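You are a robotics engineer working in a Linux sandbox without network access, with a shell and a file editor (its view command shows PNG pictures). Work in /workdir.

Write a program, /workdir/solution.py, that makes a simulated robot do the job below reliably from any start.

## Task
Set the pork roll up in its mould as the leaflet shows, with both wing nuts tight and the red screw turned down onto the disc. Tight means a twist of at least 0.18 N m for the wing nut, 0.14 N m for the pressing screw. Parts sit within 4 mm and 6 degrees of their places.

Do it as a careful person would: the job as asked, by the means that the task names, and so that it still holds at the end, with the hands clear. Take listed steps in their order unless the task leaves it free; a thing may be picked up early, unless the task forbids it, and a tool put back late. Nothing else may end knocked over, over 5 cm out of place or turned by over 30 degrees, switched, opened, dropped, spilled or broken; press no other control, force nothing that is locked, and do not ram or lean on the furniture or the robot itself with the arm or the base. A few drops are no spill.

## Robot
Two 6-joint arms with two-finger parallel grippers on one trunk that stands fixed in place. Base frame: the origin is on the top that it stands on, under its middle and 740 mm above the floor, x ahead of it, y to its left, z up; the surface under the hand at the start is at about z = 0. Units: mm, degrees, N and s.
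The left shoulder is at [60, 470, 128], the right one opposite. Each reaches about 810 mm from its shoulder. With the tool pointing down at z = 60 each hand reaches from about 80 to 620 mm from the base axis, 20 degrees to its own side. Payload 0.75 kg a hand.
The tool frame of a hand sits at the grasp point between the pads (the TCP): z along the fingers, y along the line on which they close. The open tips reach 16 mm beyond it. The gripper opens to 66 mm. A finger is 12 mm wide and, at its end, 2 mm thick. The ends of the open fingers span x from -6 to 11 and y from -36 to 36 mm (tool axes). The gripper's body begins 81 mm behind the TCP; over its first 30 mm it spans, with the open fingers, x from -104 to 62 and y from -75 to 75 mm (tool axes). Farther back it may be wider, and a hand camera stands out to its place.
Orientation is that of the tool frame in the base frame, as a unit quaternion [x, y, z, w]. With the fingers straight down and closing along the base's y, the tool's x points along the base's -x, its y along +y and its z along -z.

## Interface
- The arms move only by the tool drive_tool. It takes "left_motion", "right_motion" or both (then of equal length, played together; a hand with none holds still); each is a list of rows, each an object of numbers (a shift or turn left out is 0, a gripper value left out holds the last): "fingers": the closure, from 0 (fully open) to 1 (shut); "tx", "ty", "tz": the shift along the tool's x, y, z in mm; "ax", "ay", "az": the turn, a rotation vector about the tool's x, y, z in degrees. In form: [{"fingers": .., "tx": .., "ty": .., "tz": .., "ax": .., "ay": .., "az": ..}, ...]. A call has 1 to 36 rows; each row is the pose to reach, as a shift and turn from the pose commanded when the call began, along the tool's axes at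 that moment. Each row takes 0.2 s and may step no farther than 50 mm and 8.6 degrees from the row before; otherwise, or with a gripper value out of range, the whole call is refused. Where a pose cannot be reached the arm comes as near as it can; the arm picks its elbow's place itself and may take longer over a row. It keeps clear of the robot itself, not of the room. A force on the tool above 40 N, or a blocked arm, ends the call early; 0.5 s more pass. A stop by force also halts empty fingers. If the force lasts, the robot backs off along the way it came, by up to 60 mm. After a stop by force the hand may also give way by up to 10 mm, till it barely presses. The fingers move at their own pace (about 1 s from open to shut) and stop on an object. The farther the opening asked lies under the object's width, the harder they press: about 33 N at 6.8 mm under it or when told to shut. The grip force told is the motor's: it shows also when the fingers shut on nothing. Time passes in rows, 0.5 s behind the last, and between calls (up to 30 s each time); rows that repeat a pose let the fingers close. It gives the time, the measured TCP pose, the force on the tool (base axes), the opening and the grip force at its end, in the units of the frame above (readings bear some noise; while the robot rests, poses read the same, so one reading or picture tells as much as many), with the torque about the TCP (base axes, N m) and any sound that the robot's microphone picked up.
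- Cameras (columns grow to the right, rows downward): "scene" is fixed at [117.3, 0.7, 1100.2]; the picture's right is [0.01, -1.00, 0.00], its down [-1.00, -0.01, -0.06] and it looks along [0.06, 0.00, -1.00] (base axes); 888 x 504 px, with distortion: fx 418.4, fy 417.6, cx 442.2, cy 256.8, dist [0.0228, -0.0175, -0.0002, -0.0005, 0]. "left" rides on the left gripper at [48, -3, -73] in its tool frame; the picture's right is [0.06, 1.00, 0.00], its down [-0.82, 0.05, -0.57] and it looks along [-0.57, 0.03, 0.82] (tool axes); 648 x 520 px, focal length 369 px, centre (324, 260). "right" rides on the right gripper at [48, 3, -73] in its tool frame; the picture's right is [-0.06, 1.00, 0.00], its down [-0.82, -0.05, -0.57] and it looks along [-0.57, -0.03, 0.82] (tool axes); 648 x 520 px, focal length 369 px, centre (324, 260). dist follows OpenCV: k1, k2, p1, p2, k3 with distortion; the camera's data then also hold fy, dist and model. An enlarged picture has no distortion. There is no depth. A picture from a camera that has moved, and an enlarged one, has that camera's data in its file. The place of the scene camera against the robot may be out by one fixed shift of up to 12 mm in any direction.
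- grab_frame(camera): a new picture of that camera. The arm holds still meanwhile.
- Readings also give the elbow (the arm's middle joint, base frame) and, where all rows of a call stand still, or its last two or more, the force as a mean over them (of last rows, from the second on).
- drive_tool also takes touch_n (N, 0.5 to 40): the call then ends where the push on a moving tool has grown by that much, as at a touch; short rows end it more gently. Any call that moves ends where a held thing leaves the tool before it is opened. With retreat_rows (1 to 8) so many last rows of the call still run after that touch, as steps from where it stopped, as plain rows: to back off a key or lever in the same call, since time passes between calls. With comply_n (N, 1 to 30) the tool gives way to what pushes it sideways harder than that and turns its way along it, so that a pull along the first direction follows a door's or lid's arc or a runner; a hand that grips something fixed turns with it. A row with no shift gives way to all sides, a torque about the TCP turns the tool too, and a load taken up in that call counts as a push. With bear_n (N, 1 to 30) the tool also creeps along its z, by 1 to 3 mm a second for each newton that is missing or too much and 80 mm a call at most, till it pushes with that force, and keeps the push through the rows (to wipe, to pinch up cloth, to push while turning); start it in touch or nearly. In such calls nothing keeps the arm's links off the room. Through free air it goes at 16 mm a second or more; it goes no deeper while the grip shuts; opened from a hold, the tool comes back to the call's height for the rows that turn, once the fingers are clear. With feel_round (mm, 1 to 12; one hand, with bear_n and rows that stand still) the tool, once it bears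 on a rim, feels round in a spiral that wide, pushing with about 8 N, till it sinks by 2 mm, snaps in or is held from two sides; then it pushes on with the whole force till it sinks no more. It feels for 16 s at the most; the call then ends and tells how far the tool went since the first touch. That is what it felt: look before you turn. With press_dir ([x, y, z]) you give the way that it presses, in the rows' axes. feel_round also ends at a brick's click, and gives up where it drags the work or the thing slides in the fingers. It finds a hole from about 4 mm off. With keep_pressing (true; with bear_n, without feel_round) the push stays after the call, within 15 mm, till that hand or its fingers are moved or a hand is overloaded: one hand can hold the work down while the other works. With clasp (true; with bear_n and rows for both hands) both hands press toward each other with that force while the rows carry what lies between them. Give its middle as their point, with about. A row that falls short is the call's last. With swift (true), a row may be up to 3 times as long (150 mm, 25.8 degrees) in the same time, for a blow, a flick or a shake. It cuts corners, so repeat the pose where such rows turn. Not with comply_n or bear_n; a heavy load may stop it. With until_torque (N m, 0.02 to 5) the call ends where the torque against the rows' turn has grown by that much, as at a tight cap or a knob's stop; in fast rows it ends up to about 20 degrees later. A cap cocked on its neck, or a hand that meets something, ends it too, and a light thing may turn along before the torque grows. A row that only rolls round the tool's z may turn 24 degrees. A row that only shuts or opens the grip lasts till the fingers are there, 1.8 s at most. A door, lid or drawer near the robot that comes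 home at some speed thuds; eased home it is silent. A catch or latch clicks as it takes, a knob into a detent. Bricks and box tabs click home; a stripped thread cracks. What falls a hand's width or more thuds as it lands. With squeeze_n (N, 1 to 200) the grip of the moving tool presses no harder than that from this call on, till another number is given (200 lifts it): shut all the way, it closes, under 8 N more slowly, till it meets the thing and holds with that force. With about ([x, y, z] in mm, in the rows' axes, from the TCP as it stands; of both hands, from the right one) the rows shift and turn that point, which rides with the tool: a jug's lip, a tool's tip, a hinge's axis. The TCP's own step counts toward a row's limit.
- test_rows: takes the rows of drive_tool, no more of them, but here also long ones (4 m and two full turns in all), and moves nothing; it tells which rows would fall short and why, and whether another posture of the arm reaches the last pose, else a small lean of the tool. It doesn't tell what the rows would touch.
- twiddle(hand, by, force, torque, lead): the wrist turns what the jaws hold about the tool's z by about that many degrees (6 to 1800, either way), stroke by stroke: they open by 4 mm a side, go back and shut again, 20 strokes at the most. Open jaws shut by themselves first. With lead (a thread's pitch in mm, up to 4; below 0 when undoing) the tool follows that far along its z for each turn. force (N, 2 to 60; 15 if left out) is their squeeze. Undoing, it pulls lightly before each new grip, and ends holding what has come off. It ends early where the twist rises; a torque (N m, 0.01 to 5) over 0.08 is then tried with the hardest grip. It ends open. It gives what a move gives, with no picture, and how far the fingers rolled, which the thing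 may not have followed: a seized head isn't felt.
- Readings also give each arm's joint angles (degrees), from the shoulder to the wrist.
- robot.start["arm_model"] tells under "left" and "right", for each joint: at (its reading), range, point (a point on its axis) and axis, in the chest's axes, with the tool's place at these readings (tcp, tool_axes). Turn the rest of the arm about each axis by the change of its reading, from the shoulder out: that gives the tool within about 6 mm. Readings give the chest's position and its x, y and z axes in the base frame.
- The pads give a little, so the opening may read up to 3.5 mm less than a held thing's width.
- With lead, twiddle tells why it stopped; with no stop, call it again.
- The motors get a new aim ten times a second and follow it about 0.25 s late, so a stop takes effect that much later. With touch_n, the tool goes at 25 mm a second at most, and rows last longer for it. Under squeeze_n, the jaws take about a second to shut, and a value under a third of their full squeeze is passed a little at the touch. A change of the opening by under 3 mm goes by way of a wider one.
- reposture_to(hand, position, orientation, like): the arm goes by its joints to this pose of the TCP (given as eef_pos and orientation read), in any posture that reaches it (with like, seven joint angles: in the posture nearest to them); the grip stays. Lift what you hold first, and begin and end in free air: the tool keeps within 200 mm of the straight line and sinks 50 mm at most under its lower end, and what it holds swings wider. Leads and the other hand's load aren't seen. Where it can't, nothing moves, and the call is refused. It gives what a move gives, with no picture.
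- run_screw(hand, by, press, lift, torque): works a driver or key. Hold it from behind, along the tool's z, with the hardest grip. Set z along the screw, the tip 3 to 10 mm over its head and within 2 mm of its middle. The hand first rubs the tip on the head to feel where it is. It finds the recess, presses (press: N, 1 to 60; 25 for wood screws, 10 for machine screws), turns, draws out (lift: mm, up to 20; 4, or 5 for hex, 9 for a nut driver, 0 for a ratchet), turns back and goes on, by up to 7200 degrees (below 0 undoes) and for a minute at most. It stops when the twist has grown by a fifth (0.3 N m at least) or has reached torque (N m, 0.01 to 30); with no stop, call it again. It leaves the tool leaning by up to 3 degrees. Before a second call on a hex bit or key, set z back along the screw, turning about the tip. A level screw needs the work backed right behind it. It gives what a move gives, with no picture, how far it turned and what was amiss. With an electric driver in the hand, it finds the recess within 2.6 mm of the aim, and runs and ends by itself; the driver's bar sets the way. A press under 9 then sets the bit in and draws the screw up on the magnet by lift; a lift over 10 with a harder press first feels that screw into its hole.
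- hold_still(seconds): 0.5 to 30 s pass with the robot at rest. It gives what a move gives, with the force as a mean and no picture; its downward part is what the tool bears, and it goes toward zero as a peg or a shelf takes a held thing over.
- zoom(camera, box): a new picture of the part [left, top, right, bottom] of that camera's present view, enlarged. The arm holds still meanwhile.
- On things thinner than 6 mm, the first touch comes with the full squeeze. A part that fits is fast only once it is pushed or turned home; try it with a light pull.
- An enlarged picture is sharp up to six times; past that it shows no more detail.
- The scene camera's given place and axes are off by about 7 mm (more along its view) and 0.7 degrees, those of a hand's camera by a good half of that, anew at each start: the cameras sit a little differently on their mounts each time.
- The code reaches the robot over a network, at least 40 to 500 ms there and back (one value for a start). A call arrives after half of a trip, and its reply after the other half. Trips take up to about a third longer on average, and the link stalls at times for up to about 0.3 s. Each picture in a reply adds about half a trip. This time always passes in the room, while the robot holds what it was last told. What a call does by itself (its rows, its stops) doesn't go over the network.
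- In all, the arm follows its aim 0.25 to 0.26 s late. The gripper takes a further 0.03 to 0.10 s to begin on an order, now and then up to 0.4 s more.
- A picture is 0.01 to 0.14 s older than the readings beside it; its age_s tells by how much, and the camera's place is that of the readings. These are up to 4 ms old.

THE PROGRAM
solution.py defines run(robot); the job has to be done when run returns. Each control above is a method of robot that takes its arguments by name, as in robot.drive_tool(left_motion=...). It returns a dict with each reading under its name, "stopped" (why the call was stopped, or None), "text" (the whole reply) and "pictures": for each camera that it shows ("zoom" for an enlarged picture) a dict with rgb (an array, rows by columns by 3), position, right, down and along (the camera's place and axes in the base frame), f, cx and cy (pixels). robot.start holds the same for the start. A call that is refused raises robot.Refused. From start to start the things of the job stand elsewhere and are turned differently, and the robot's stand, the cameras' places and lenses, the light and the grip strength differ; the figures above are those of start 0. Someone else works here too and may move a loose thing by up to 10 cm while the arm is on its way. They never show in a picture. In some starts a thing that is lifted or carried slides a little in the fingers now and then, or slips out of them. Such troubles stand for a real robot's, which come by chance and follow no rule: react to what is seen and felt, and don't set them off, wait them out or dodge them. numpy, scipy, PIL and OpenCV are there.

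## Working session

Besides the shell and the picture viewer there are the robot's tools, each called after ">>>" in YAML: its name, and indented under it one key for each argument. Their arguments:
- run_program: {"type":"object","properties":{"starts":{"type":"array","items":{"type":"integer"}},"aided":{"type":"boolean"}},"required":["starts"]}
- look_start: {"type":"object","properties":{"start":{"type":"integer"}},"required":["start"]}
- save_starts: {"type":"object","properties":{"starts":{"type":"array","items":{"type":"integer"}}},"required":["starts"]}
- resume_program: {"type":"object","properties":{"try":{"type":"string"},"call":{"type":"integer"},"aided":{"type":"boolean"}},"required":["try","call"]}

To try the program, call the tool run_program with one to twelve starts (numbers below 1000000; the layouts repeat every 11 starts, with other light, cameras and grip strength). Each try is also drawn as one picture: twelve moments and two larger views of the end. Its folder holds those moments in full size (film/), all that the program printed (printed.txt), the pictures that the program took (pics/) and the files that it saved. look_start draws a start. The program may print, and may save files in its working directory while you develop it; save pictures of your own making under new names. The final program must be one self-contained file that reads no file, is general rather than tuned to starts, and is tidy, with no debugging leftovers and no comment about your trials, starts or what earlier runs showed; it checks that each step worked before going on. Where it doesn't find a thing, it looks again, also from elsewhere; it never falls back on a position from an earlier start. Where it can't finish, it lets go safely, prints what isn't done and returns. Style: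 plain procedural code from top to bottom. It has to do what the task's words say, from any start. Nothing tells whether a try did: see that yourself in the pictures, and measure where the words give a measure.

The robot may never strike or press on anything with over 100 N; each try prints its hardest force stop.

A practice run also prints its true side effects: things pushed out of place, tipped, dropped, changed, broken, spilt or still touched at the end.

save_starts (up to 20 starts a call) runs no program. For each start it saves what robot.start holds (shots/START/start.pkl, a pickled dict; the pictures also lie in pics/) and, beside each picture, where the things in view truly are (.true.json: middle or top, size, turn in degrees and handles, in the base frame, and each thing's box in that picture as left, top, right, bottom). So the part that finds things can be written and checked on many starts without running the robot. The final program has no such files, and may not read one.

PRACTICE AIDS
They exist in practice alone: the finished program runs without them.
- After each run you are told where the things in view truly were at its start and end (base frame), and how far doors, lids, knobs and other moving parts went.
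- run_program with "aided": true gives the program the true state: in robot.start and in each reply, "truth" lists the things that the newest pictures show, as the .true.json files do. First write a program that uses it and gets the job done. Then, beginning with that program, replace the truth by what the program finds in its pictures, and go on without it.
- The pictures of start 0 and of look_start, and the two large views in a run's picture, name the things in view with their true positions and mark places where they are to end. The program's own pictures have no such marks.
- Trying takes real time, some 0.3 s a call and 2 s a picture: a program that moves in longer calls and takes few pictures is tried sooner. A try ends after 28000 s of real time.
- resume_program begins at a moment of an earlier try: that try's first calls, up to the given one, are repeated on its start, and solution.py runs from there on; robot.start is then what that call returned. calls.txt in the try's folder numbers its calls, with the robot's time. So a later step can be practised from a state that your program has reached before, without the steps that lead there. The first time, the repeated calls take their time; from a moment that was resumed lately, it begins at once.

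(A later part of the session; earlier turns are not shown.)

```bash
cd /workdir; cat src/g_take.py src/h_turn.py dev/whole.py dev/dv.py
```

```text
# ---------------------------------------------------------------- taking

def turned_like(kind, pose, like):
    """The pose of a symmetric part, turned about its axis to lie as much as it can like another."""
    angle = heading((inv(pose) @ like)[:3, 0])
    return pose @ spin("z", angle if kind in ROUND else 180 * round(angle / 180))


def measure(job, hand, thing):
    """Measures from a hand's camera where a part stands. Gives how far off it was, or None if it is not in view."""
    view, screens, before = look(job, hand), bodies(job, [t for t in job.things if not t.fitted]), thing.pose
    results = [fit_standing(view, thing.kind, before, screens)]
    if results[0].share < 0.85:
        match = spot(job, view, thing, before[:2, 3] - 140, before[:2, 3] + 140)
        results += [match[1]] if match else []
    result = max(results, key=lambda r: r.share)
    note(job, "measure", thing, view, result, screens)
    if result.share < 0.5:
        return None
    set_place(job, thing, turned_like(thing.kind, result.pose, before))
    return norm(corners_of(thing) - corners_of(thing, before), axis=1).max()


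def holds(job, hand, kind):
    return -4.5 < opening(job, hand) - GRIPS[kind].width < 2


def measure_in_hand(job, hand):
    """Measures anew how the held part sits in the fingers."""
    thing = job.held[hand]
    if not holds(job, hand, thing.kind):
        raise Trouble(f"the {thing.kind} is not in the fingers")
    view, form = look(job, hand), SHAPES[thing.kind]
    pose, pivot = view.tool @ thing.in_hand, inv(thing.in_hand) @ shift(3, 0, TIP - 3)
    doubt = [1.5, 1, 1.5, 0.5, 1.5, 0.01 if thing.kind in ROUND else 1]
    kept = fit([view], form, pose, [0.01] * 6, [], (2,))
    result = fit([view], form, pose, doubt, [], (7, 5, 3, 2), pivot)
    note(job, f"in hand (kept {kept.share:.2f})", thing, view, result, [], pose @ pivot, pivot)
    if result.share > max(0.55, kept.share + 0.05):
        thing.in_hand = inv(view.tool) @ result.pose
    return view


def take(job, hand, thing, grip):
    """Grips a part that stands on the table and lifts it. Tells whether it still stood where it was thought to."""
    how = GRIPS[thing.kind]
    over = how.top - how.height
    set_fingers(job, hand, how.gap)
    travel(job, hand, shift(z=over + 35) @ thing.pose @ grip)
    off = measure(job, hand, thing)
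    if off is None:
        search(job, thing)
    if off is None or off > 15:
        return False
    settle(job, hand, shift(z=over + 6) @ thing.pose @ grip, 1.5)
    off = measure(job, hand, thing)
    if off is None or off > 5:
        return False
    settle(job, hand, shift(z=over + 3) @ thing.pose @ grip, 1)
    settle(job, hand, thing.pose @ grip, 1.2, tries=3)
    set_fingers(job, hand, 0)
    state(job, hand, thing.pose @ grip, "shut")
    thing.in_hand, job.held[hand] = inv(tool_pose(job, hand)) @ thing.pose, thing
    measure_in_hand(job, hand)
    glide(job, hand, shift(z=50 if thing.kind == "screw" else 25) @ tool_pose(job, hand), 6)
    measure_in_hand(job, hand)
    return True


# ---------------------------------------------------------------- putting

FEELS = [(0, 0), (0, 0)] + [(r * np.cos(a), r * np.sin(a)) for r in (1.2, 2.2) for a in np.radians([0, 180, 90, 270])]


def held_pose(job, hand):
    return tool_pose(job, hand) @ job.held[hand].in_hand


def release(job, hand, pose):
    """Lets go of the held part, which comes to rest at a pose, and draws the fingers up clear of it."""
    thing, how = job.held[hand], GRIPS[job.held[hand].kind]
    set_fingers(job, hand, how.gap)
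    thing.pose, job.held[hand] = pose, None
    settle(job, hand, shift(z=how.top - how.height + 25) @ tool_pose(job, hand), 10, tries=2)


def lower(job, hand, pose, mouth):
    """Lowers the held part through the mouth above its seat. Tells whether it went in."""
    in_hand = job.held[hand].in_hand
    left = settle(job, hand, shift(z=mouth + 3) @ pose @ inv(in_hand), 0.6, in_hand[:3, 3])
    state(job, hand, shift(z=mouth + 3) @ pose @ inv(in_hand), f"settled {left:.1f}")
    for depth in sorted({max(0, mouth - 8), 0}, reverse=True):
        glide(job, hand, shift(z=depth - 3) @ pose @ inv(in_hand), 2 if depth >= mouth - 8 else 5, touching=True)
        state(job, hand, shift(z=depth) @ pose @ inv(in_hand), "lowered")
        if held_pose(job, hand)[2, 3] > pose[2, 3] + depth + 3.5:
            return False
    return True


def put(job, hand, seat):
    """Brings the held part onto its seat; a threaded one is started on its thread. Gives its pose there."""
    thing = job.held[hand]
    awkward, pose = best_put(job, hand, thing, seat, inv(thing.in_hand))
    if awkward == np.inf:
        raise Trouble(f"the {hand} hand cannot reach the place of the {thing.kind}")
    travel(job, hand, shift(z=seat.mouth + 14) @ pose @ inv(thing.in_hand))
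    for feel in FEELS:
        view = measure_in_hand(job, hand)
        check_base(job, hand, view)
        if lower(job, hand, shift(*feel) @ pose, seat.mouth) and not (seat.mouth and thing.kind in THREADED and not start_thread(job, hand, pose)):
            return held_pose(job, hand)
        glide(job, hand, shift(z=seat.mouth + 8) @ pose @ inv(thing.in_hand), touching=True)
    raise Trouble(f"the {thing.kind} does not go into its place")


def turn_held(job, hand, pose, angle, press, step=8, **options):
    """Turns the held part clockwise about the axis of a pose, pressing it down. Gives the reason if it stopped early."""
    thing = job.held[hand]
    way = [joints_to_read(job, hand, shift(z=-press - PITCH[thing.kind] * a / 360) @ pose @ spin("z", -a) @ inv(thing.in_hand))
           for a in np.linspace(0, angle, int(abs(angle) / step) + 2)[1:]]
    return lead_along(job, hand, way, True, **options)


PITCH = {"nut": 1.25, "screw": 2}


def start_thread(job, hand, pose):
    """Turns the held part onto its thread and tries it with a light pull. Tells whether it is fast."""
    thing = job.held[hand]
    angle = sweep(job, hand, pose, inv(thing.in_hand))
    turn_held(job, hand, pose, angle, 3)
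    state(job, hand, None, f"turned {angle} {held_pose(job, hand)[:3, 3]}")
    rest = tool_pose(job, hand)
    glide(job, hand, shift(z=5) @ rest, touching=True)
    risen = tool_pose(job, hand)[2, 3] - rest[2, 3]
    state(job, hand, rest, "pulled")
    if risen < 2.2:
        glide(job, hand, rest, touching=True)
    return risen < 2.2


def bring(job, thing, seat):
    """Takes a part from the table to a seat, by way of a free spot if no one hand reaches both. Gives the hand that holds it there."""
    for _ in range(6):
        awkward, hand, grip, pose = best_grip(job, thing, thing.pose, seat)
        stop = None
        if awkward == np.inf:
            stop, hand = free_spot(job, thing, seat)
            awkward, hand, grip, pose = best_grip(job, thing, thing.pose, stop, [hand])
        log("plan", thing.kind, hand, round(awkward), "lean", round(180 - tilt(grip)), stop and stop.pose[:2, 3])
        thing.pose = pose
        park(job, OTHER[hand])
        if take(job, hand, thing, grip):
            pose = put(job, hand, stop or seat)
            if not stop:
                return hand
            release(job, hand, turned_like(thing.kind, stop.pose, pose))
    raise Trouble(f"the {thing.kind} could not be picked up")


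# ---------------------------------------------------------------- tightening

TURNING = {  # the grip, its width, the opening for the stroke back, and the twist to be read, which includes friction
    "nut": SimpleNamespace(grip=shift(z=9) @ spin("z", 90) @ grip_pose("nut"), width=38.6, gap=58, twist=0.29),
    "screw": SimpleNamespace(grip=grip_pose("screw"), width=14.5, gap=66, twist=0.23)}


def roll(job, hand, angle, step, **options):
    """Rolls the tool about its own axis, by at most so many degrees a row. Gives the reason if it stopped early."""
    count = min(36, int(abs(angle) / step) + 1)
    return drive(job, hand, [job.aim[hand] @ spin("z", angle * (k + 1) / count) for k in range(count)], **options)


def measure_on_thread(job, hand, thing):
    """Measures how high a nut or screw stands on its thread and how it is turned. Tells whether it is there."""
    view, screens, form = look(job, hand), bodies(job, [thing]), SHAPES[thing.kind]
    result = None
    for turn in (0, 25, -25, 50, -50, 75, -75):
        pose = thing.pose @ spin("z", turn)
        pose = shifted_in(view, pose, (0, 0, GRIPS[thing.kind].top), best_shift(view, form, pose, screens, 50))
        trial = fit([view], form, pose, [1.5, 1.5, 1.5, 0.05, 0.05, 15], screens, (8, 6, 4, 3, 2))
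        result = trial if result is None or trial.share > result.share else result
        if result.share > 0.8:
            break
    note(job, "thread", thing, view, result, screens)
    log("truth", [(t["foot_top_z"][0], t["yaw"], t["tilt"]) for t in DV.truth or [] if t["name"] in NAMES and NAMES[t["name"]] == thing.kind and norm(t["centre"][:2] - thing.pose[:2, 3]) < 20])
    if result.share > 0.55:
        thing.pose = shift(*result.pose[:3, 3]) @ spin("z", heading(result.pose[:, 0]))
    return result.share > 0.55


def tighten(job, hand, how):
    """Twists on in small steps. Tells whether the twist, read at rest, came up to its mark."""
    for _ in range(12):
        roll(job, hand, 2, 3)
        twists = [call(job, "hold_still", seconds=0.5)[hand + "_ft_torque"][2] for _ in range(4)]
        log("twist %.3f" % np.mean(twists), twists, "lag %.1f" % (joints_for(hand, job.aim[hand]) - read_joints(job, hand))[5], read_joints(job, hand)[5], opening(job, hand))
        if abs(opening(job, hand) - how.width) > 4.5 or not in_reach(joints_for(hand, job.aim[hand] @ spin("z", 2))):
            return False
        if np.mean(twists) > how.twist:
            return True
    return False


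def turn_down(job, hand, thing, seat):
    """Turns a nut or screw that stands between the open fingers down, half a turn at a stroke, till it is tight."""
    how = TURNING[thing.kind]
    for stroke in range(50):
        thing.pose = max((thing.pose @ spin("z", turn) for turn in TWO_WAYS), key=lambda pose: sweep(job, hand, pose, how.grip))
        back = -SIDE[hand] * (joints_to_read(job, hand, thing.pose @ how.grip) - joints_for(hand, job.aim[hand]))[5]
        if roll(job, hand, back, 23, until_torque=0.15):
            raise Trouble(f"the {hand} hand met something beside the {thing.kind}")
        if not measure_on_thread(job, hand, thing):
            raise Trouble(f"the {thing.kind} is not to be seen on its thread")
        settle(job, hand, thing.pose @ how.grip, 0.9)
        state(job, hand, thing.pose @ how.grip, "ready")
        set_fingers(job, hand, 0)
        before, angle, tight = tool_pose(job, hand), sweep(job, hand, thing.pose, how.grip), False
        if abs(opening(job, hand) - how.width) < 4.5:
            near_end = thing.pose[2, 3] < seat.rest + 2.3
            tight = roll(job, hand, min(angle, 200), 6 if near_end else 23, until_torque=0.13) and tighten(job, hand, how)
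        state(job, hand, thing.pose @ how.grip, f"rolled {angle}")
        angle = (heading((inv(before) @ tool_pose(job, hand))[:, 0]) + 20) % 360 - 20
        thing.pose = shift(z=-PITCH[thing.kind] * angle / 360) @ thing.pose @ spin("z", -angle)
        set_fingers(job, hand, how.gap)
        if tight:
            measure_on_thread(job, hand, thing)
            return
    raise Trouble(f"the {thing.kind} does not come tight")


def fasten(job, thing, seat):
    """Starts a nut or screw on its thread and tightens it with the hand that reaches it best from straight above."""
    hand, how = bring(job, thing, seat), TURNING[thing.kind]
    pose = seat.pose @ spin("z", heading((inv(seat.pose) @ held_pose(job, hand))[:, 0]))
    if tilt(inv(how.grip) @ inv(job.held[hand].in_hand)) < 6:
        set_fingers(job, hand, how.gap)
        thing.pose, job.held[hand] = pose, None
    else:
        release(job, hand, pose)
        costs = {h: best_pick(job, h, thing, pose, how.grip) for h in HANDS}
        hand = min(HANDS, key=lambda h: costs[h][0])
        thing.pose = costs[hand][1]
        park(job, OTHER[hand])
        set_fingers(job, hand, how.gap)
        travel(job, hand, shift(z=30) @ thing.pose @ how.grip)
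        measure_on_thread(job, hand, thing)
        settle(job, hand, shift(z=18) @ thing.pose @ how.grip, 1)
        settle(job, hand, thing.pose @ how.grip, 1.5)
    turn_down(job, hand, thing, seat)
    thing.fitted = True
    settle(job, hand, shift(z=45) @ tool_pose(job, hand), 10, tries=2)


import sys; sys.path.insert(0,'/workdir/dev')
from dv import *
def run(robot):
    job=new_job(robot)
    job.base,job.block=new_thing(job,'base'),new_thing(job,'block')
    parts=[new_thing(job,k) for k in ('tube','roll','disc','crossbar','nut','nut','screw')]
    for h in HANDS: park(job,h)
    log('missing',survey(job,[job.base]+parts)); job.base.fitted=True
    job.base.pose=shift(*job.base.pose[:2,3])@spin('z',heading(job.base.pose[:,0]))
    for h in HANDS[::-1]:
        park(job,OTHER[h]); calibrate(job,h)
        if h=='right': anchor_to_robot(job,h)
        log(h,len(job.sightings[h]),job.error[h],job.base.pose[:3,3])
    save(job,'cal')
    for th,(z,m,zz) in zip(parts,((15,7,15),(42,83,15),(115,10,115),(147,19,147))):
        h=bring(job,th,seat_at(job,0,z,m)); release(job,h,turned_like(th.kind,job.base.pose@shift(z=zz),held_pose(job,h))); th.fitted=True
        snap(job,h,'after'); save(job,th.kind)
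    x=56 if job.base.pose[1,0]<0 else -56
    for th,sx in zip(sorted(parts[4:6],key=lambda t:t.pose[1,3]),(x,-x)):
        fasten(job,th,seat_at(job,sx,165,1,157)); save(job,f'nut{sx}')
    fasten(job,parts[6],seat_at(job,0,155,2,141.5)); save(job,'screw')
    for h in HANDS: park(job,h)
import glob,pickle,time,os,sys
FILES=sorted(glob.glob('/workdir/src/*.py'))
FILES=[f for f in FILES if not f.endswith('b2_parts.py')]; FILES.insert(2,'/workdir/src/b2_parts.py')
def source(): return ''.join(open(f).read() for f in FILES)
for f in FILES: exec(compile(open(f).read(),f,'exec'))
np.set_printoptions(precision=2, suppress=True, linewidth=200)
NAMES={'mould base':'base','mould tube':'tube','wrapped pork roll':'roll','pressing disc':'disc','mould crossbar':'crossbar','wing nut':'nut','pressing screw':'screw','screw block':'block'}
DV=SimpleNamespace(n=0,f=None,views=[],t0=time.time())
def log(*a):
    if DV.f is None: DV.f=open('log.txt','w')
    print(f'[{DV.n}]',*a,file=DV.f,flush=True)
def draw(view,form,pose,screens=(),k=1.0,crop=None,img=None):
    if img is None: img=cv2.resize(np.clip(view.image,0,255).astype(np.uint8),None,fx=k,fy=k,interpolation=cv2.INTER_CUBIC)
    rows=visible_edges(view,form,pose,screens)
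    if len(rows):
        u,n=edge_pixels(view,pose,rows); d,f=nearest_edges(view,u,n,rows[:,6:],2)
        for p,ok in zip(u,f&(abs(d)<1.2)): cv2.circle(img,tuple(int(v) for v in np.round((p*k-.5)*4)),5,(255,0,255) if ok else (0,255,255),-1,cv2.LINE_AA,2)
        if crop:
            c=(u.min(0)+u.max(0))/2*k; x,y=int(max(0,min(img.shape[1]-crop,c[0]-crop/2))),int(max(0,min(img.shape[0]-crop,c[1]-crop/2))); img=img[y:y+crop,x:x+crop]
    return img
_call=call
def call(job,control,**a):
    r=_call(job,control,**a); DV.n+=1
    if r.get('stopped'): log('STOP',control,r['stopped'])
    for k in r:
        if 'sound' in k or 'heard' in k: log('SOUND',k,r[k])
    if r.get('pictures'): DV.truth=r.get('truth'); DV.pic=list(r['pictures'].values())[0]
    return r
_look=look
def look(job,*a,**k):
    v=_look(job,*a,**k); v.n=DV.n; v.truth=getattr(DV,'truth',None)
    os.makedirs('views',exist_ok=True); pickle.dump({**vars(v),'image':DV.pic['rgb'],'things':[(t.kind,t.pose) for t in job.things]},open(f'views/{DV.n:04d}.pkl','wb'))
    return v
def load_view(f):
    v=SimpleNamespace(**pickle.load(open(f,'rb'))); v.image=cv2.GaussianBlur(v.image.astype(np.float32),(0,0),.8); return v
def true_things(job):
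    for t in job.robot.start['truth']:
        if t['name'] in NAMES:
            th=new_thing(job,NAMES[t['name']],shift(*t['centre'][:2],t['foot_top_z'][0])@spin('z',t['yaw']))
    job.base=get(job,'base')
def get(job,kind,i=0): return [t for t in job.things if t.kind==kind][i]
def save(job,name):
    pickle.dump({k:v for k,v in vars(job).items() if k!='robot'}|{'start_pictures':job.robot.start.get('pictures')},open(name+'.pkl','wb')); log('SAVED',name)
def load(robot,path):
    d=pickle.load(open(path,'rb')); robot.start['pictures']=d.pop('start_pictures'); job=SimpleNamespace(robot=robot,**d); job.sag=getattr(job,'sag',{h:np.zeros(6) for h in HANDS}); return job
from PIL import Image
def note(job,what,thing,view,result,screens,ref=None,pivot=np.eye(4)):
    ref=thing.pose if ref is None else ref
    log(what,thing.kind,'view',view.n,'share %.2f'%result.share,result.count,'moved',to_six(inv(ref)@result.pose@pivot),'at',result.pose[:3,3],'tilt %.2f'%tilt(result.pose))
    os.makedirs('fits',exist_ok=True); Image.fromarray(draw(view,SHAPES[thing.kind],result.pose,screens)).save(f'fits/{view.n:04d}_{thing.kind}.png')
def state(job,h,goal=None,tag=''):
    r=job.reading; T=tool_pose(job,h)
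    log(tag,h,'pos',T[:3,3],'' if goal is None else f'off {T[:3,3]-goal[:3,3]} {to_six(inv(goal)@T)[3:]}','F',np.array(r[h+'_wrist_force']),'T',np.array(r[h+'_ft_torque']),'open',r[h+'_opening'],r[h+'_grasp_force'],'q6',read_joints(job,h)[5])
def snap(job,cam,name,points=None,most=3):
    v=look(job,cam,points,most=most); os.makedirs('fits',exist_ok=True); Image.fromarray(DV.pic['rgb']).save(f'fits/{v.n:04d}_{name}.png'); 
    if DV.truth: log('truth',[(NAMES[t['name']],t['centre'],t['yaw'],t['tilt']) for t in DV.truth if t['name'] in NAMES and abs(t['centre'][0]-240)<10 and abs(t['centre'][1])<100 and 'base' not in t['name']])
    return v
def tr(job,h,names=('wing nut',),near=(240,40),rad=90):
    call(job,'grab_frame',camera='scene' if h is None else h)
    return [(t['name'][-5:],t['centre'],t['yaw'],t['tilt']) for t in DV.truth or [] if t['name'] in names and norm(np.subtract(t['centre'][:2],near))<rad]
def check_base(job,hand,v):
    th=job.held[hand]; scr=bodies(job,[job.base,th])+[(b,v.tool@th.in_hand) for b in SHAPES[th.kind].solids]
    r=fit([v],SHAPES['base'],job.base.pose,[1.5,1.5,1,.2,.2,.3],scr,(5,3,2)); c=(v.tool@th.in_hand)[:3,3]
    log('base check %.2f'%r.share,r.count,carried(r.pose@inv(job.base.pose),c)-c)
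def seat_at(job,x,z,m,rest=None): return SimpleNamespace(pose=job.base.pose@shift(x,0,z),mouth=m,rest=rest)
```

View /workdir/start0/pics/000_scene.png

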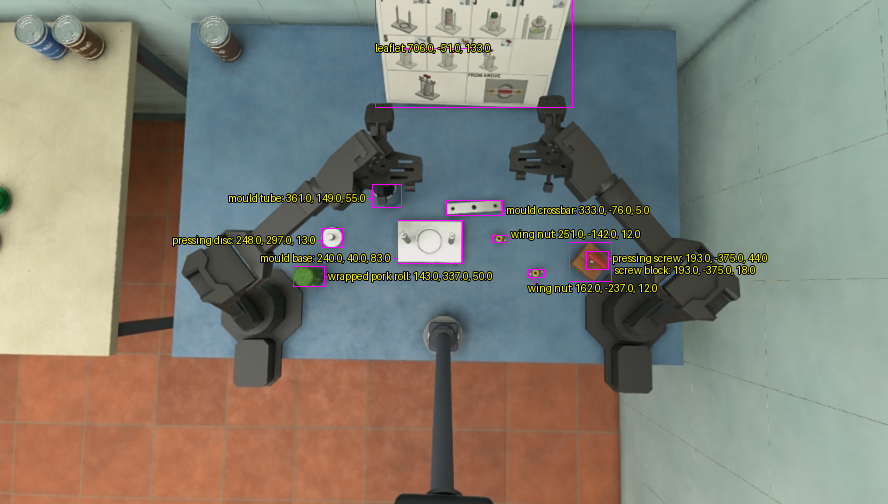

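```bash
cd /workdir; ls runs | tail -20; ls runs/023_start5 runs/023_start5/fits | head -150 | tr '\n' ' '; echo; cut -c1-220 runs/023_start5/log.txt | grep -v sight | head -90
```

```text
017_start3
017_start4
017_start5
017_start6
017_start7
017_start8
017_start9
018_start4
019_start0
019_start4
020_start0
020_start1
020_start2
020_start4
021_start4
022_start4
023_start3
023_start4
023_start5
023_start6
runs/023_start5: cal.pkl calls.txt crossbar.pkl disc.pkl film film.png fits log.txt nut-56.pkl nut56.pkl pics printed.txt roll.pkl screw.pkl solution.py tube.pkl views  runs/023_start5/fits: 0007_base.png 0009_base.png 0011_base.png 0013_base.png 0015_base.png 0017_base.png 0019_base.png 0022_base.png 0024_base.png 0026_base.png 0028_base.png 0030_base.png 0032_base.png 0034_base.png 0036_base.png 0038_base.png 0040_base.png 0042_base.png 0045_tube.png 0049_tube.png 0053_tube.png 0055_tube.png 0057_tube.png 0069_after.png 0072_roll.png 0074_roll.png 0078_roll.png 0080_roll.png 0082_roll.png 0088_after.png 0091_disc.png 0094_disc.png 0099_disc.png 0101_disc.png 0103_disc.png 0116_after.png 0120_crossbar.png 0124_crossbar.png 0127_crossbar.png 0129_crossbar.png 0131_crossbar.png 0141_crossbar.png 0155_after.png 0158_nut.png 0161_nut.png 0168_nut.png 0170_nut.png 0172_nut.png 0185_nut.png 0193_nut.png 0200_nut.png 0207_nut.png 0215_nut.png 0225_nut.png 0235_nut.png 0242_nut.png 0249_nut.png 0259_nut.png 0313_nut.png 0318_nut.png 0321_nut.png 0328_nut.png 0330_nut.png 0332_nut.png 0348_nut.png 0352_nut.png 0358_nut.png 0360_nut.png 0362_nut.png 0373_nut.png 0380_nut.png 0388_nut.png 0396_nut.png 0402_nut.png 0411_nut.png 0419_nut.png 0425_nut.png 0430_nut.png 0435_nut.png 0494_nut.png 0499_screw.png 0502_screw.png 0508_screw.png 0510_screw.png 0513_screw.png 0525_screw.png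 0536_screw.png 0544_screw.png 0554_screw.png 0560_screw.png 0570_screw.png 0578_screw.png 0584_screw.png 0591_screw.png 0599_screw.png 0608_screw.png 0630_screw.png 
[0] way left 18 60 2 1
[1] way right 18 60 2 1
[5] missing []
[5] way right 18 60 2 1
[7] way right 18 60 2 1
[9] way right 18 60 2 1
[11] way right 18 60 2 1
[13] way right 18 60 2 1
[15] way right 18 60 2 1
[17] way right 18 60 2 1
[19] right 7 [ 0.72  0.35  0.09 -0.52  0.62 -2.95  0.    0.    2.84  0.17 -0.14  0.3  -0.58  1.81  1.03 -0.31 -0.12  0.17] [231.95  42.42   0.  ]
[19] way right 18 60 2 1
[20] way left 18 60 2 1
[22] way left 18 60 2 1
[24] way left 18 60 2 1
[26] way left 18 60 2 1
[28] way left 18 60 2 1
[30] way left 18 60 3 5
[32] way left 18 60 2 1
[34] way left 18 60 2 1
[36] way left 18 60 2 1
[38] way left 18 60 2 1
[40] way left 18 60 2 1
[42] left 11 [ -1.31   0.28  -0.15   3.06   0.09  -1.27 -10.75   1.88   3.69  -0.3    0.     0.47  -0.01  -2.29  -1.12   0.23   0.07  -0.17] [231.95  42.42   0.  ]
[42] SAVED cal
[42] plan tube left 0 lean 0 None
[43] way left 18 60 3 2
[45] measure tube view 45 share 0.69 214 moved [-1.3   0.79 -0.28 -0.    0.01 -0.  ] at [300.62 212.86  -0.57] tilt 0.00
[49] measure tube view 49 share 0.94 236 moved [-0.36  1.75  0.71 -0.    0.01  0.  ] at [301.6  214.35   0.14] tilt 0.02
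[52] shut left pos [304.11 211.44 106.88] off [ 0.08 -0.48  0.44] [ 0.12 -0.31 -0.29] F [ 0.8 -0.6  7.5] T [0.28 0.07 0.  ] open 58.3 32.5 q6 2.0
[53] in hand (kept 0.53) tube view 53 share 0.60 262 moved [-0.19 -0.26  1.17  0.14  0.26 -0.  ] at [301.1  214.16  -1.03] tilt 0.31
[55] in hand (kept 0.59) tube view 55 share 0.59 262 moved [ 0.06 -0.22 -0.04 -0.1  -0.11  0.  ] at [299.48 216.01  20.27] tilt 1.14
[55] way left 18 60 8 68
[57] in hand (kept 0.61) tube view 57 share 0.66 263 moved [ 0.3  -0.35 -0.58  0.38  0.45 -0.  ] at [230.23  46.07  28.1 ] tilt 2.00
[57] base check 0.93 145 [-0.42  0.08  0.76]
[65] settled 0.3 left pos [233.    39.24 133.49] off [0.15 0.24 0.56] [-0.03 -0.16 -0.04] F [-3.6  7.  -2.6] T [0.07 0.01 0.01] open 58.3 32.6 q6 -6.1
[66] lowered left pos [233.09  38.58 122.05] off [ 0.24 -0.42 -0.87] [-0.21 -0.18  0.27] F [ 0.2 -0.6  5.8] T [ 0.2   0.28 -0.03] open 58.3 33.2 q6 -6.2
[69] truth [('tube', [241.0, 39.0, 70.0], -101.0, 0)]
[69] SAVED tube
[69] plan roll left 10 lean 0 None
[70] way left 18 60 5 4
[72] measure roll view 72 share 0.90 117 moved [-3.2  -1.36  0.06  0.    0.01 -0.  ] at [ 88.17 301.39  -0.09] tilt 0.01
[74] measure roll view 74 share 0.92 135 moved [ 0.28 -0.16  0.19 -0.    0.01 -0.  ] at [ 88.09 301.08   0.1 ] tilt 0.02
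[77] shut left pos [ 90.27 297.23 102.85] off [ 1.3  -0.52 -0.56] [-0.4   0.28  0.12] F [0.2 1.3 1.5] T [-0.2  -0.07 -0.04] open 49.1 32.9 q6 2.6
[78] in hand (kept 0.36) roll view 78 share 0.83 151 moved [ 0.05  1.11 -0.2   0.66  0.26  0.  ] at [ 88.06 301.53   0.33] tilt 0.71
[80] in hand (kept 0.79) roll view 80 share 0.85 151 moved [ 0.01  0.01 -0.04  0.08 -0.32 -0.  ] at [ 87.19 304.08  24.19] tilt 0.70
[80] way left 18 60 4 13
[82] in hand (kept 0.79) roll view 82 share 0.77 151 moved [ 0.02 -0.   -0.02 -0.    0.03 -0.  ] at [232.51  41.61 127.24] tilt 1.56
[82] base check 0.89 81 [-0.24  0.35  0.14]
[83] settled 0.3 left pos [232.75  38.44 230.32] off [-0.21  0.2  -0.17] [-0.1   0.04  0.03] F [  4.5 -13.1   1.7] T [0.17 0.01 0.01] open 49.1 32.8 q6 -6.0
[84] lowered left pos [232.43  39.28 217.82] off [-0.54  1.04 -1.67] [-0.14 -0.05  0.03] F [  4.5 -12.2   1.2] T [0.14 0.02 0.03] open 49.1 33.0 q6 -6.0
[85] lowered left pos [232.5   39.85 144.38] off [-0.47  1.61 -0.11] [ 0.   -0.59 -0.5 ] F [-0.2 -1.1  2.7] T [ 0.11  0.07 -0.03] open 49.1 32.9 q6 -5.4
[88] truth [('tube', [241.0, 39.0, 70.0], -101.0, 0), ('roll', [240.0, 41.0, 65.0], -77.0, 0)]
[88] SAVED roll
[88] plan disc left 5 lean 0 None
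[89] way left 18 60 4 3
[91] measure disc view 91 share 0.86 172 moved [-2.05  4.82  0.42  0.   -0.01  0.  ] at [308.29 398.92   0.44] tilt 0.01
[94] measure disc view 94 share 0.89 164 moved [-0.32  0.04  0.04  0.    0.   -0.  ] at [307.99 399.04   0.48] tilt 0.01
[98] shut left pos [310.66 397.48  30.06] off [-0.61 -0.68  0.28] [ 0.06 -0.21 -0.44] F [-0.5  0.4  1.8] T [-0.06 -0.19 -0.03] open 16.9 33.5 q6 2.8
[99] in hand (kept 0.42) disc view 99 share 0.87 141 moved [-0.02 -0.96 -0.06  0.06  0.27 -0.  ] at [307.69 398.11   0.54] tilt 0.27
[101] in hand (kept 0.86) disc view 101 share 0.85 140 moved [-0.12  0.01  0.14  0.01  0.05 -0.  ] at [306.23 398.3   23.16] tilt 0.80
[101] way left 18 60 5 4
[103] in hand (kept 0.31) disc view 103 share 0.66 139 moved [-0.22  0.05  2.85  0.08  0.19 -0.  ] at [233.34  40.46 138.7 ] tilt 0.38
[103] base check 0.94 108 [-0.46  0.19  0.44]
[110] settled 0.6 left pos [232.42  39.55 161.67] off [-0.3  -0.38  1.28] [ 0.09 -0.21 -0.11] F [-0.7 -1.7  2.5] T [0.13 0.08 0.05] open 17.0 33.4 q6 -5.8
[111] lowered left pos [233.39  39.39 147.52] off [ 0.67 -0.55 -1.87] [-0.24 -0.25  0.23] F [ 0.2 -4.3  6.2] T [0.25 0.22 0.04] open 17.0 33.1 q6 -6.1
[112] lowered left pos [233.39  39.18 147.47] off [ 0.67 -0.75  0.08] [-0.15 -0.33  0.23] F [ 1.  -1.1  7.9] T [0.24 0.11 0.  ] open 17.0 33.0 q6 -6.1
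[116] truth [('tube', [240.0, 39.0, 70.0], -101.0, 0), ('roll', [240.0, 41.0, 65.0], -77.0, 0), ('disc', [241.0, 39.0, 128.0], -136.0, 0)]
[116] SAVED disc
[116] plan crossbar right 2 lean 8 None
[116] way left 18 60 3 2
[118] way right 18 60 4 3
[120] measure crossbar view 120 share 1.00 121 moved [-2.78 -1.44  0.5  -0.   -0.01  0.26] at [ 157.56 -196.52    0.18] tilt 0.02
[124] measure crossbar view 124 share 1.00 127 moved [-0.48 -0.19  0.33 -0.   -0.   -0.07] at [ 157.53 -197.04    0.51] tilt 0.02
[126] shut right pos [ 158.75 -195.55   20.39] off [0.76 0.5  1.26] [-0.18 -0.32  0.29] F [-1.2 -1.6  1.2] T [ 0.32 -0.08  0.02] open 27.7 33.2 q6 10.1
[127] in hand (kept 0.99) crossbar view 127 share 0.98 124 moved [ 0.05 -0.08 -0.41  0.09  0.13  0.02] at [ 157.56 -197.18    0.91] tilt 0.14
[129] in hand (kept 0.94) crossbar view 129 share 0.94 123 moved [-0.04 -0.08 -0.27  0.03 -0.13  0.03] at [ 156.63 -200.08   21.92] tilt 0.62
[129] way right 18 60 4 3
[131] in hand (kept 0.92) crossbar view 131 share 0.95 123 moved [-0.35 -0.    0.32 -0.09 -0.35 -0.02] at [230.69  45.3  167.64] tilt 1.48
[131] base check 1.00 48 [-0.51 -0.96  0.16]
[138] settled 0.7 right pos [232.46  43.66 188.85] off [ 0.05 -0.64 -0.03] [-0.08  0.04  0.44] F [ 4.1  9.1 -2. ] T [-0.11  0.08  0.02] open 27.7 33.1 q6 -16.4
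[139] lowered right pos [233.28  44.85 184.3 ] off [0.87 0.55 6.42] [ 0.49 -0.83  0.37] F [2.  8.9 5.7] T [-0.15  0.17 -0.05] open 27.7 33.7 q6 -16.5
[141] in hand (kept 0.76) crossbar view 141 share 0.92 123 moved [-0.48  0.12  0.51 -0.03 -1.02  0.2 ] at [231.81  43.01 176.8 ] tilt 1.38
[141] base check 0.98 49 [-0.34 -0.62  0.27]
[149] settled 1.0 right pos [232.63  44.9  190.98] off [0.11 0.89 1.68] [-0.1  -0.41  0.07] F [ 4.9 13.8  0.6] T [-0.15 -0.04  0.  ] open 27.7 33.1 q6 -16.8
[150] lowered right pos [232.84  43.49 171.6 ] off [ 0.32 -0.52 -6.7 ] [-0.04  0.17 -0.05] F [ 7.  17.6  0.7] T [-0.11  0.08  0.01] open 27.7 32.7 q6 -17.0
[151] lowered right pos [232.62  42.96 167.06] off [ 0.11 -1.04 -0.24] [ 0.31 -0.8  -0.01] F [ 5.8 15.5  3.6] T [-0.25  0.1   0.  ] open 27.7 32.8 q6 -17.1
[155] truth [('tube', [241.0, 39.0, 70.0], -101.0, 0), ('roll', [240.0, 41.0, 65.0], -77.0, 0), ('disc', [241.0, 39.0, 128.0], -136.0, 0), ('crossbar', [241.0, 39.0, 152.0], -90.0, 0)]
[155] SAVED crossbar
[155] plan nut right 18 lean 0 None
```

```bash
cd /workdir; cat dev/sheet.py; ls shots | head -50; ls pics; ls v | tail -20; nproc
```

```text
import sys,numpy as np,cv2
def sheet(l,n,out,scale=1.0):
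    l=[cv2.resize(a,None,fx=scale,fy=scale,interpolation=cv2.INTER_AREA) if scale!=1 else a for a in l]
    H=max(a.shape[0] for a in l); W=max(a.shape[1] for a in l)
    l=[np.pad(a,((0,H-a.shape[0]),(0,W-a.shape[1]),(0,0))) for a in l]
    while len(l)%n: l.append(np.zeros_like(l[0]))
    cv2.imwrite(out,np.vstack([np.hstack(l[i:i+n]) for i in range(0,len(l),n)])[:,:,::-1])
if __name__=='__main__':
    ims=[]
    for f in sys.argv[4:]:
        a=cv2.imread(f)[:,:,::-1].copy(); cv2.putText(a,f.split('/')[-1],(4,18),0,.6,(255,255,0),2); ims.append(a)
    sheet(ims,int(sys.argv[2]),sys.argv[1],float(sys.argv[3]))
0
1
10
11
12
13
14
15
16
17
18
19
2
3
4
5
6
7
8
9
a.png
a2.png
b.png
crossbar.png
nut.png
roll.png
screw.png
tube.png
2
```

```bash
cd /workdir; R=runs/023_start5/fits; python3 dev/sheet.py v/a.png 3 0.75 $R/0007_base.png $R/0057_tube.png $R/0082_roll.png $R/0088_after.png $R/0103_disc.png $R/0131_crossbar.png $R/0155_after.png $R/0172_nut.png $R/0362_nut.png $R/0494_nut.png $R/0513_screw.png $R/0608_screw.png; cut -c1-200 runs/023_start5/log.txt | grep -v sight | sed -n '90,330p' | grep -E "base check|plan|settled|lowered|turned|pulled|in hand" 
```

```text
[155] plan nut right 18 lean 0 None
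[168] in hand (kept 0.31) nut view 168 share 0.91 80 moved [ 0.73  0.38 -0.16  0.01 -0.56  0.23] at [ 359.99 -234.96    0.2 ] tilt 0.56
[170] in hand (kept 0.93) nut view 170 share 0.94 82 moved [ 0.12 -0.   -0.1  -0.03 -0.14 -0.03] at [ 358.15 -236.27   23.25] tilt 0.66
[172] in hand (kept 0.55) nut view 172 share 0.47 83 moved [ 0.28  0.42 -0.36  0.34  0.22 -1.59] at [234.19 -11.52 180.17] tilt 0.10
[172] base check 0.90 40 [ 1.25 -0.26  0.19]
[177] settled 0.4 right pos [232.12 -14.54 188.11] off [ 0.37 -0.24 -0.09] [ 0.02  0.06 -0.08] F [-1.  -2.9  0.2] T [ 0.07 -0.06  0.03] open 15.9 32.9 q6 -168.1
[178] lowered right pos [232.13 -15.05 184.12] off [ 0.38 -0.75 -0.08] [-0.13 -0.15 -0.09] F [ 0.6  2.2 13.9] T [-0.28  0.12 -0.01] open 15.9 32.8 q6 -168.1
[180] turned 335 [233.08 -14.98 163.81] right pos [232.44 -16.09 183.  ]  F [1.9 3.5 2.9] T [-0.09  0.28  0.02] open 15.9 33.4 q6 166.6
[181] pulled right pos [232.36 -16.05 183.11] off [-0.08  0.04  0.11] [ 0.07 -0.08  0.09] F [ -1.6  -5.7 -13.6] T [ 0.29 -0.02 -0.02] open 15.9 32.7 q6 166.7
[315] plan nut right 0 lean 0 [110.  90.]
[328] in hand (kept 0.20) nut view 328 share 0.91 80 moved [-0.45  1.44 -0.03 -0.01 -0.64 -0.1 ] at [ 322.51 -147.52    0.11] tilt 0.64
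[330] in hand (kept 0.93) nut view 330 share 0.92 83 moved [ 0.17  0.02 -0.14 -0.2  -0.18 -0.09] at [ 321.39 -148.35   22.18] tilt 0.60
[332] in hand (kept 0.33) nut view 332 share 0.48 81 moved [ 0.19  0.14  0.27  0.03 -0.09 -0.01] at [109.83  90.61  19.58] tilt 0.97
[332] base check 0.15 13 [-0.78  0.   -0.27]
[340] settled 1.1 right pos [111.48  88.56  23.12] off [1.08 0.16 3.34] [-0.01 -0.22  0.08] F [ -0.6 -10.3  -0.4] T [ 0.09  0.01 -0.01] open 16.7 33.8 q6 -2.1
[341] lowered right pos [111.73  91.24  17.58] off [1.33 2.84 0.8 ] [ 0.08 -0.95  0.07] F [-0.2  1.5  2.6] T [-0.15  0.05 -0.03] open 16.7 32.7 q6 -2.1
[344] plan nut left 18 lean 0 None
[358] in hand (kept 0.26) nut view 358 share 1.00 77 moved [-0.4  -0.82 -0.17  0.06 -0.48  0.23] at [110.26  93.75   0.14] tilt 0.48
[360] in hand (kept 1.00) nut view 360 share 1.00 76 moved [-0.06  0.01  0.14  0.11 -0.29  0.11] at [111.91  94.42  24.32] tilt 0.48
[362] in hand (kept 0.95) nut view 362 share 0.95 77 moved [-0.06 -0.01  0.03  0.08 -0.14  0.19] at [227.79  96.09 172.56] tilt 1.12
[362] base check 0.98 48 [ 1.25 -1.5  -0.15]
[365] settled 0.6 left pos [231.15 100.04 187.32] off [ 0.15  0.67 -0.38] [-0.    0.29  0.18] F [ 0.3 -1.2  2.5] T [ 0.15 -0.01 -0.02] open 16.9 33.4 q6 155.6
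[366] lowered left pos [232.69  99.48 183.29] off [ 1.69  0.12 -0.41] [0.17 0.29 0.23] F [0.  1.6 7.9] T [-0.04  0.17 -0.01] open 16.9 32.9 q6 155.5
[368] turned 320 [232.32  98.06 163.08] left pos [231.46  98.74 181.78]  F [ 1.9 -4.1  1.7] T [0.11 0.08 0.05] open 16.2 33.4 q6 -163.4
[369] pulled left pos [230.85  99.42 183.79] off [-0.62  0.68  2.01] [ 0.1  -0.54  0.66] F [ -0.1   1.1 -12.1] T [-0.1  -0.12 -0.03] open 16.0 33.0 q6 -164.0
[495] plan screw right 47 lean 27 None
[508] in hand (kept 0.22) screw view 508 share 0.88 73 moved [ 0.01 -0.65  0.26 -0.05 -0.29 -0.01] at [ 260.06 -349.68    7.79] tilt 0.29
[510] in hand (kept 0.82) screw view 510 share 0.88 73 moved [ 0.66  0.05 -1.22 -0.06  1.14  0.16] at [ 256.89 -349.35   56.46] tilt 0.70
[513] in hand (kept 0.78) screw view 513 share 0.81 73 moved [-0.05  0.01  0.11  0.04 -0.34  0.25] at [233.83  43.1  158.52] tilt 1.30
[513] base check 0.90 21 [ 1.5  -1.08 -0.47]
[514] settled 0.4 right pos [235.3   39.25 231.16] off [-0.58  0.14  1.23] [ 0.37  0.14 -0.2 ] F [ 7.3 14.8  3.9] T [-0.11  0.13  0.06] open 14.2 33.4 q6 -68.6
[515] lowered right pos [234.24  38.16 227.93] off [-1.64 -0.94  3.01] [ 0.4  -0.29 -0.44] F [4.1 7.1 1.6] T [-0.05 -0.07 -0.04] open 14.2 32.9 q6 -69.4
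[516] turned 140 [234.05  42.29 156.42] right pos [228.02  40.77 226.26]  F [ -0.5 -13.1  -4.7] T [ 0.16 -0.1   0.12] open 14.2 33.2 q6 83.8
[517] pulled right pos [227.94  40.78 226.27] off [-0.08  0.01  0.02] [-0.02 -0.01 -0.11] F [ 0.2 -7.3 -7.6] T [ 0.14 -0.11  0.02] open 14.2 32.6 q6 83.8
```

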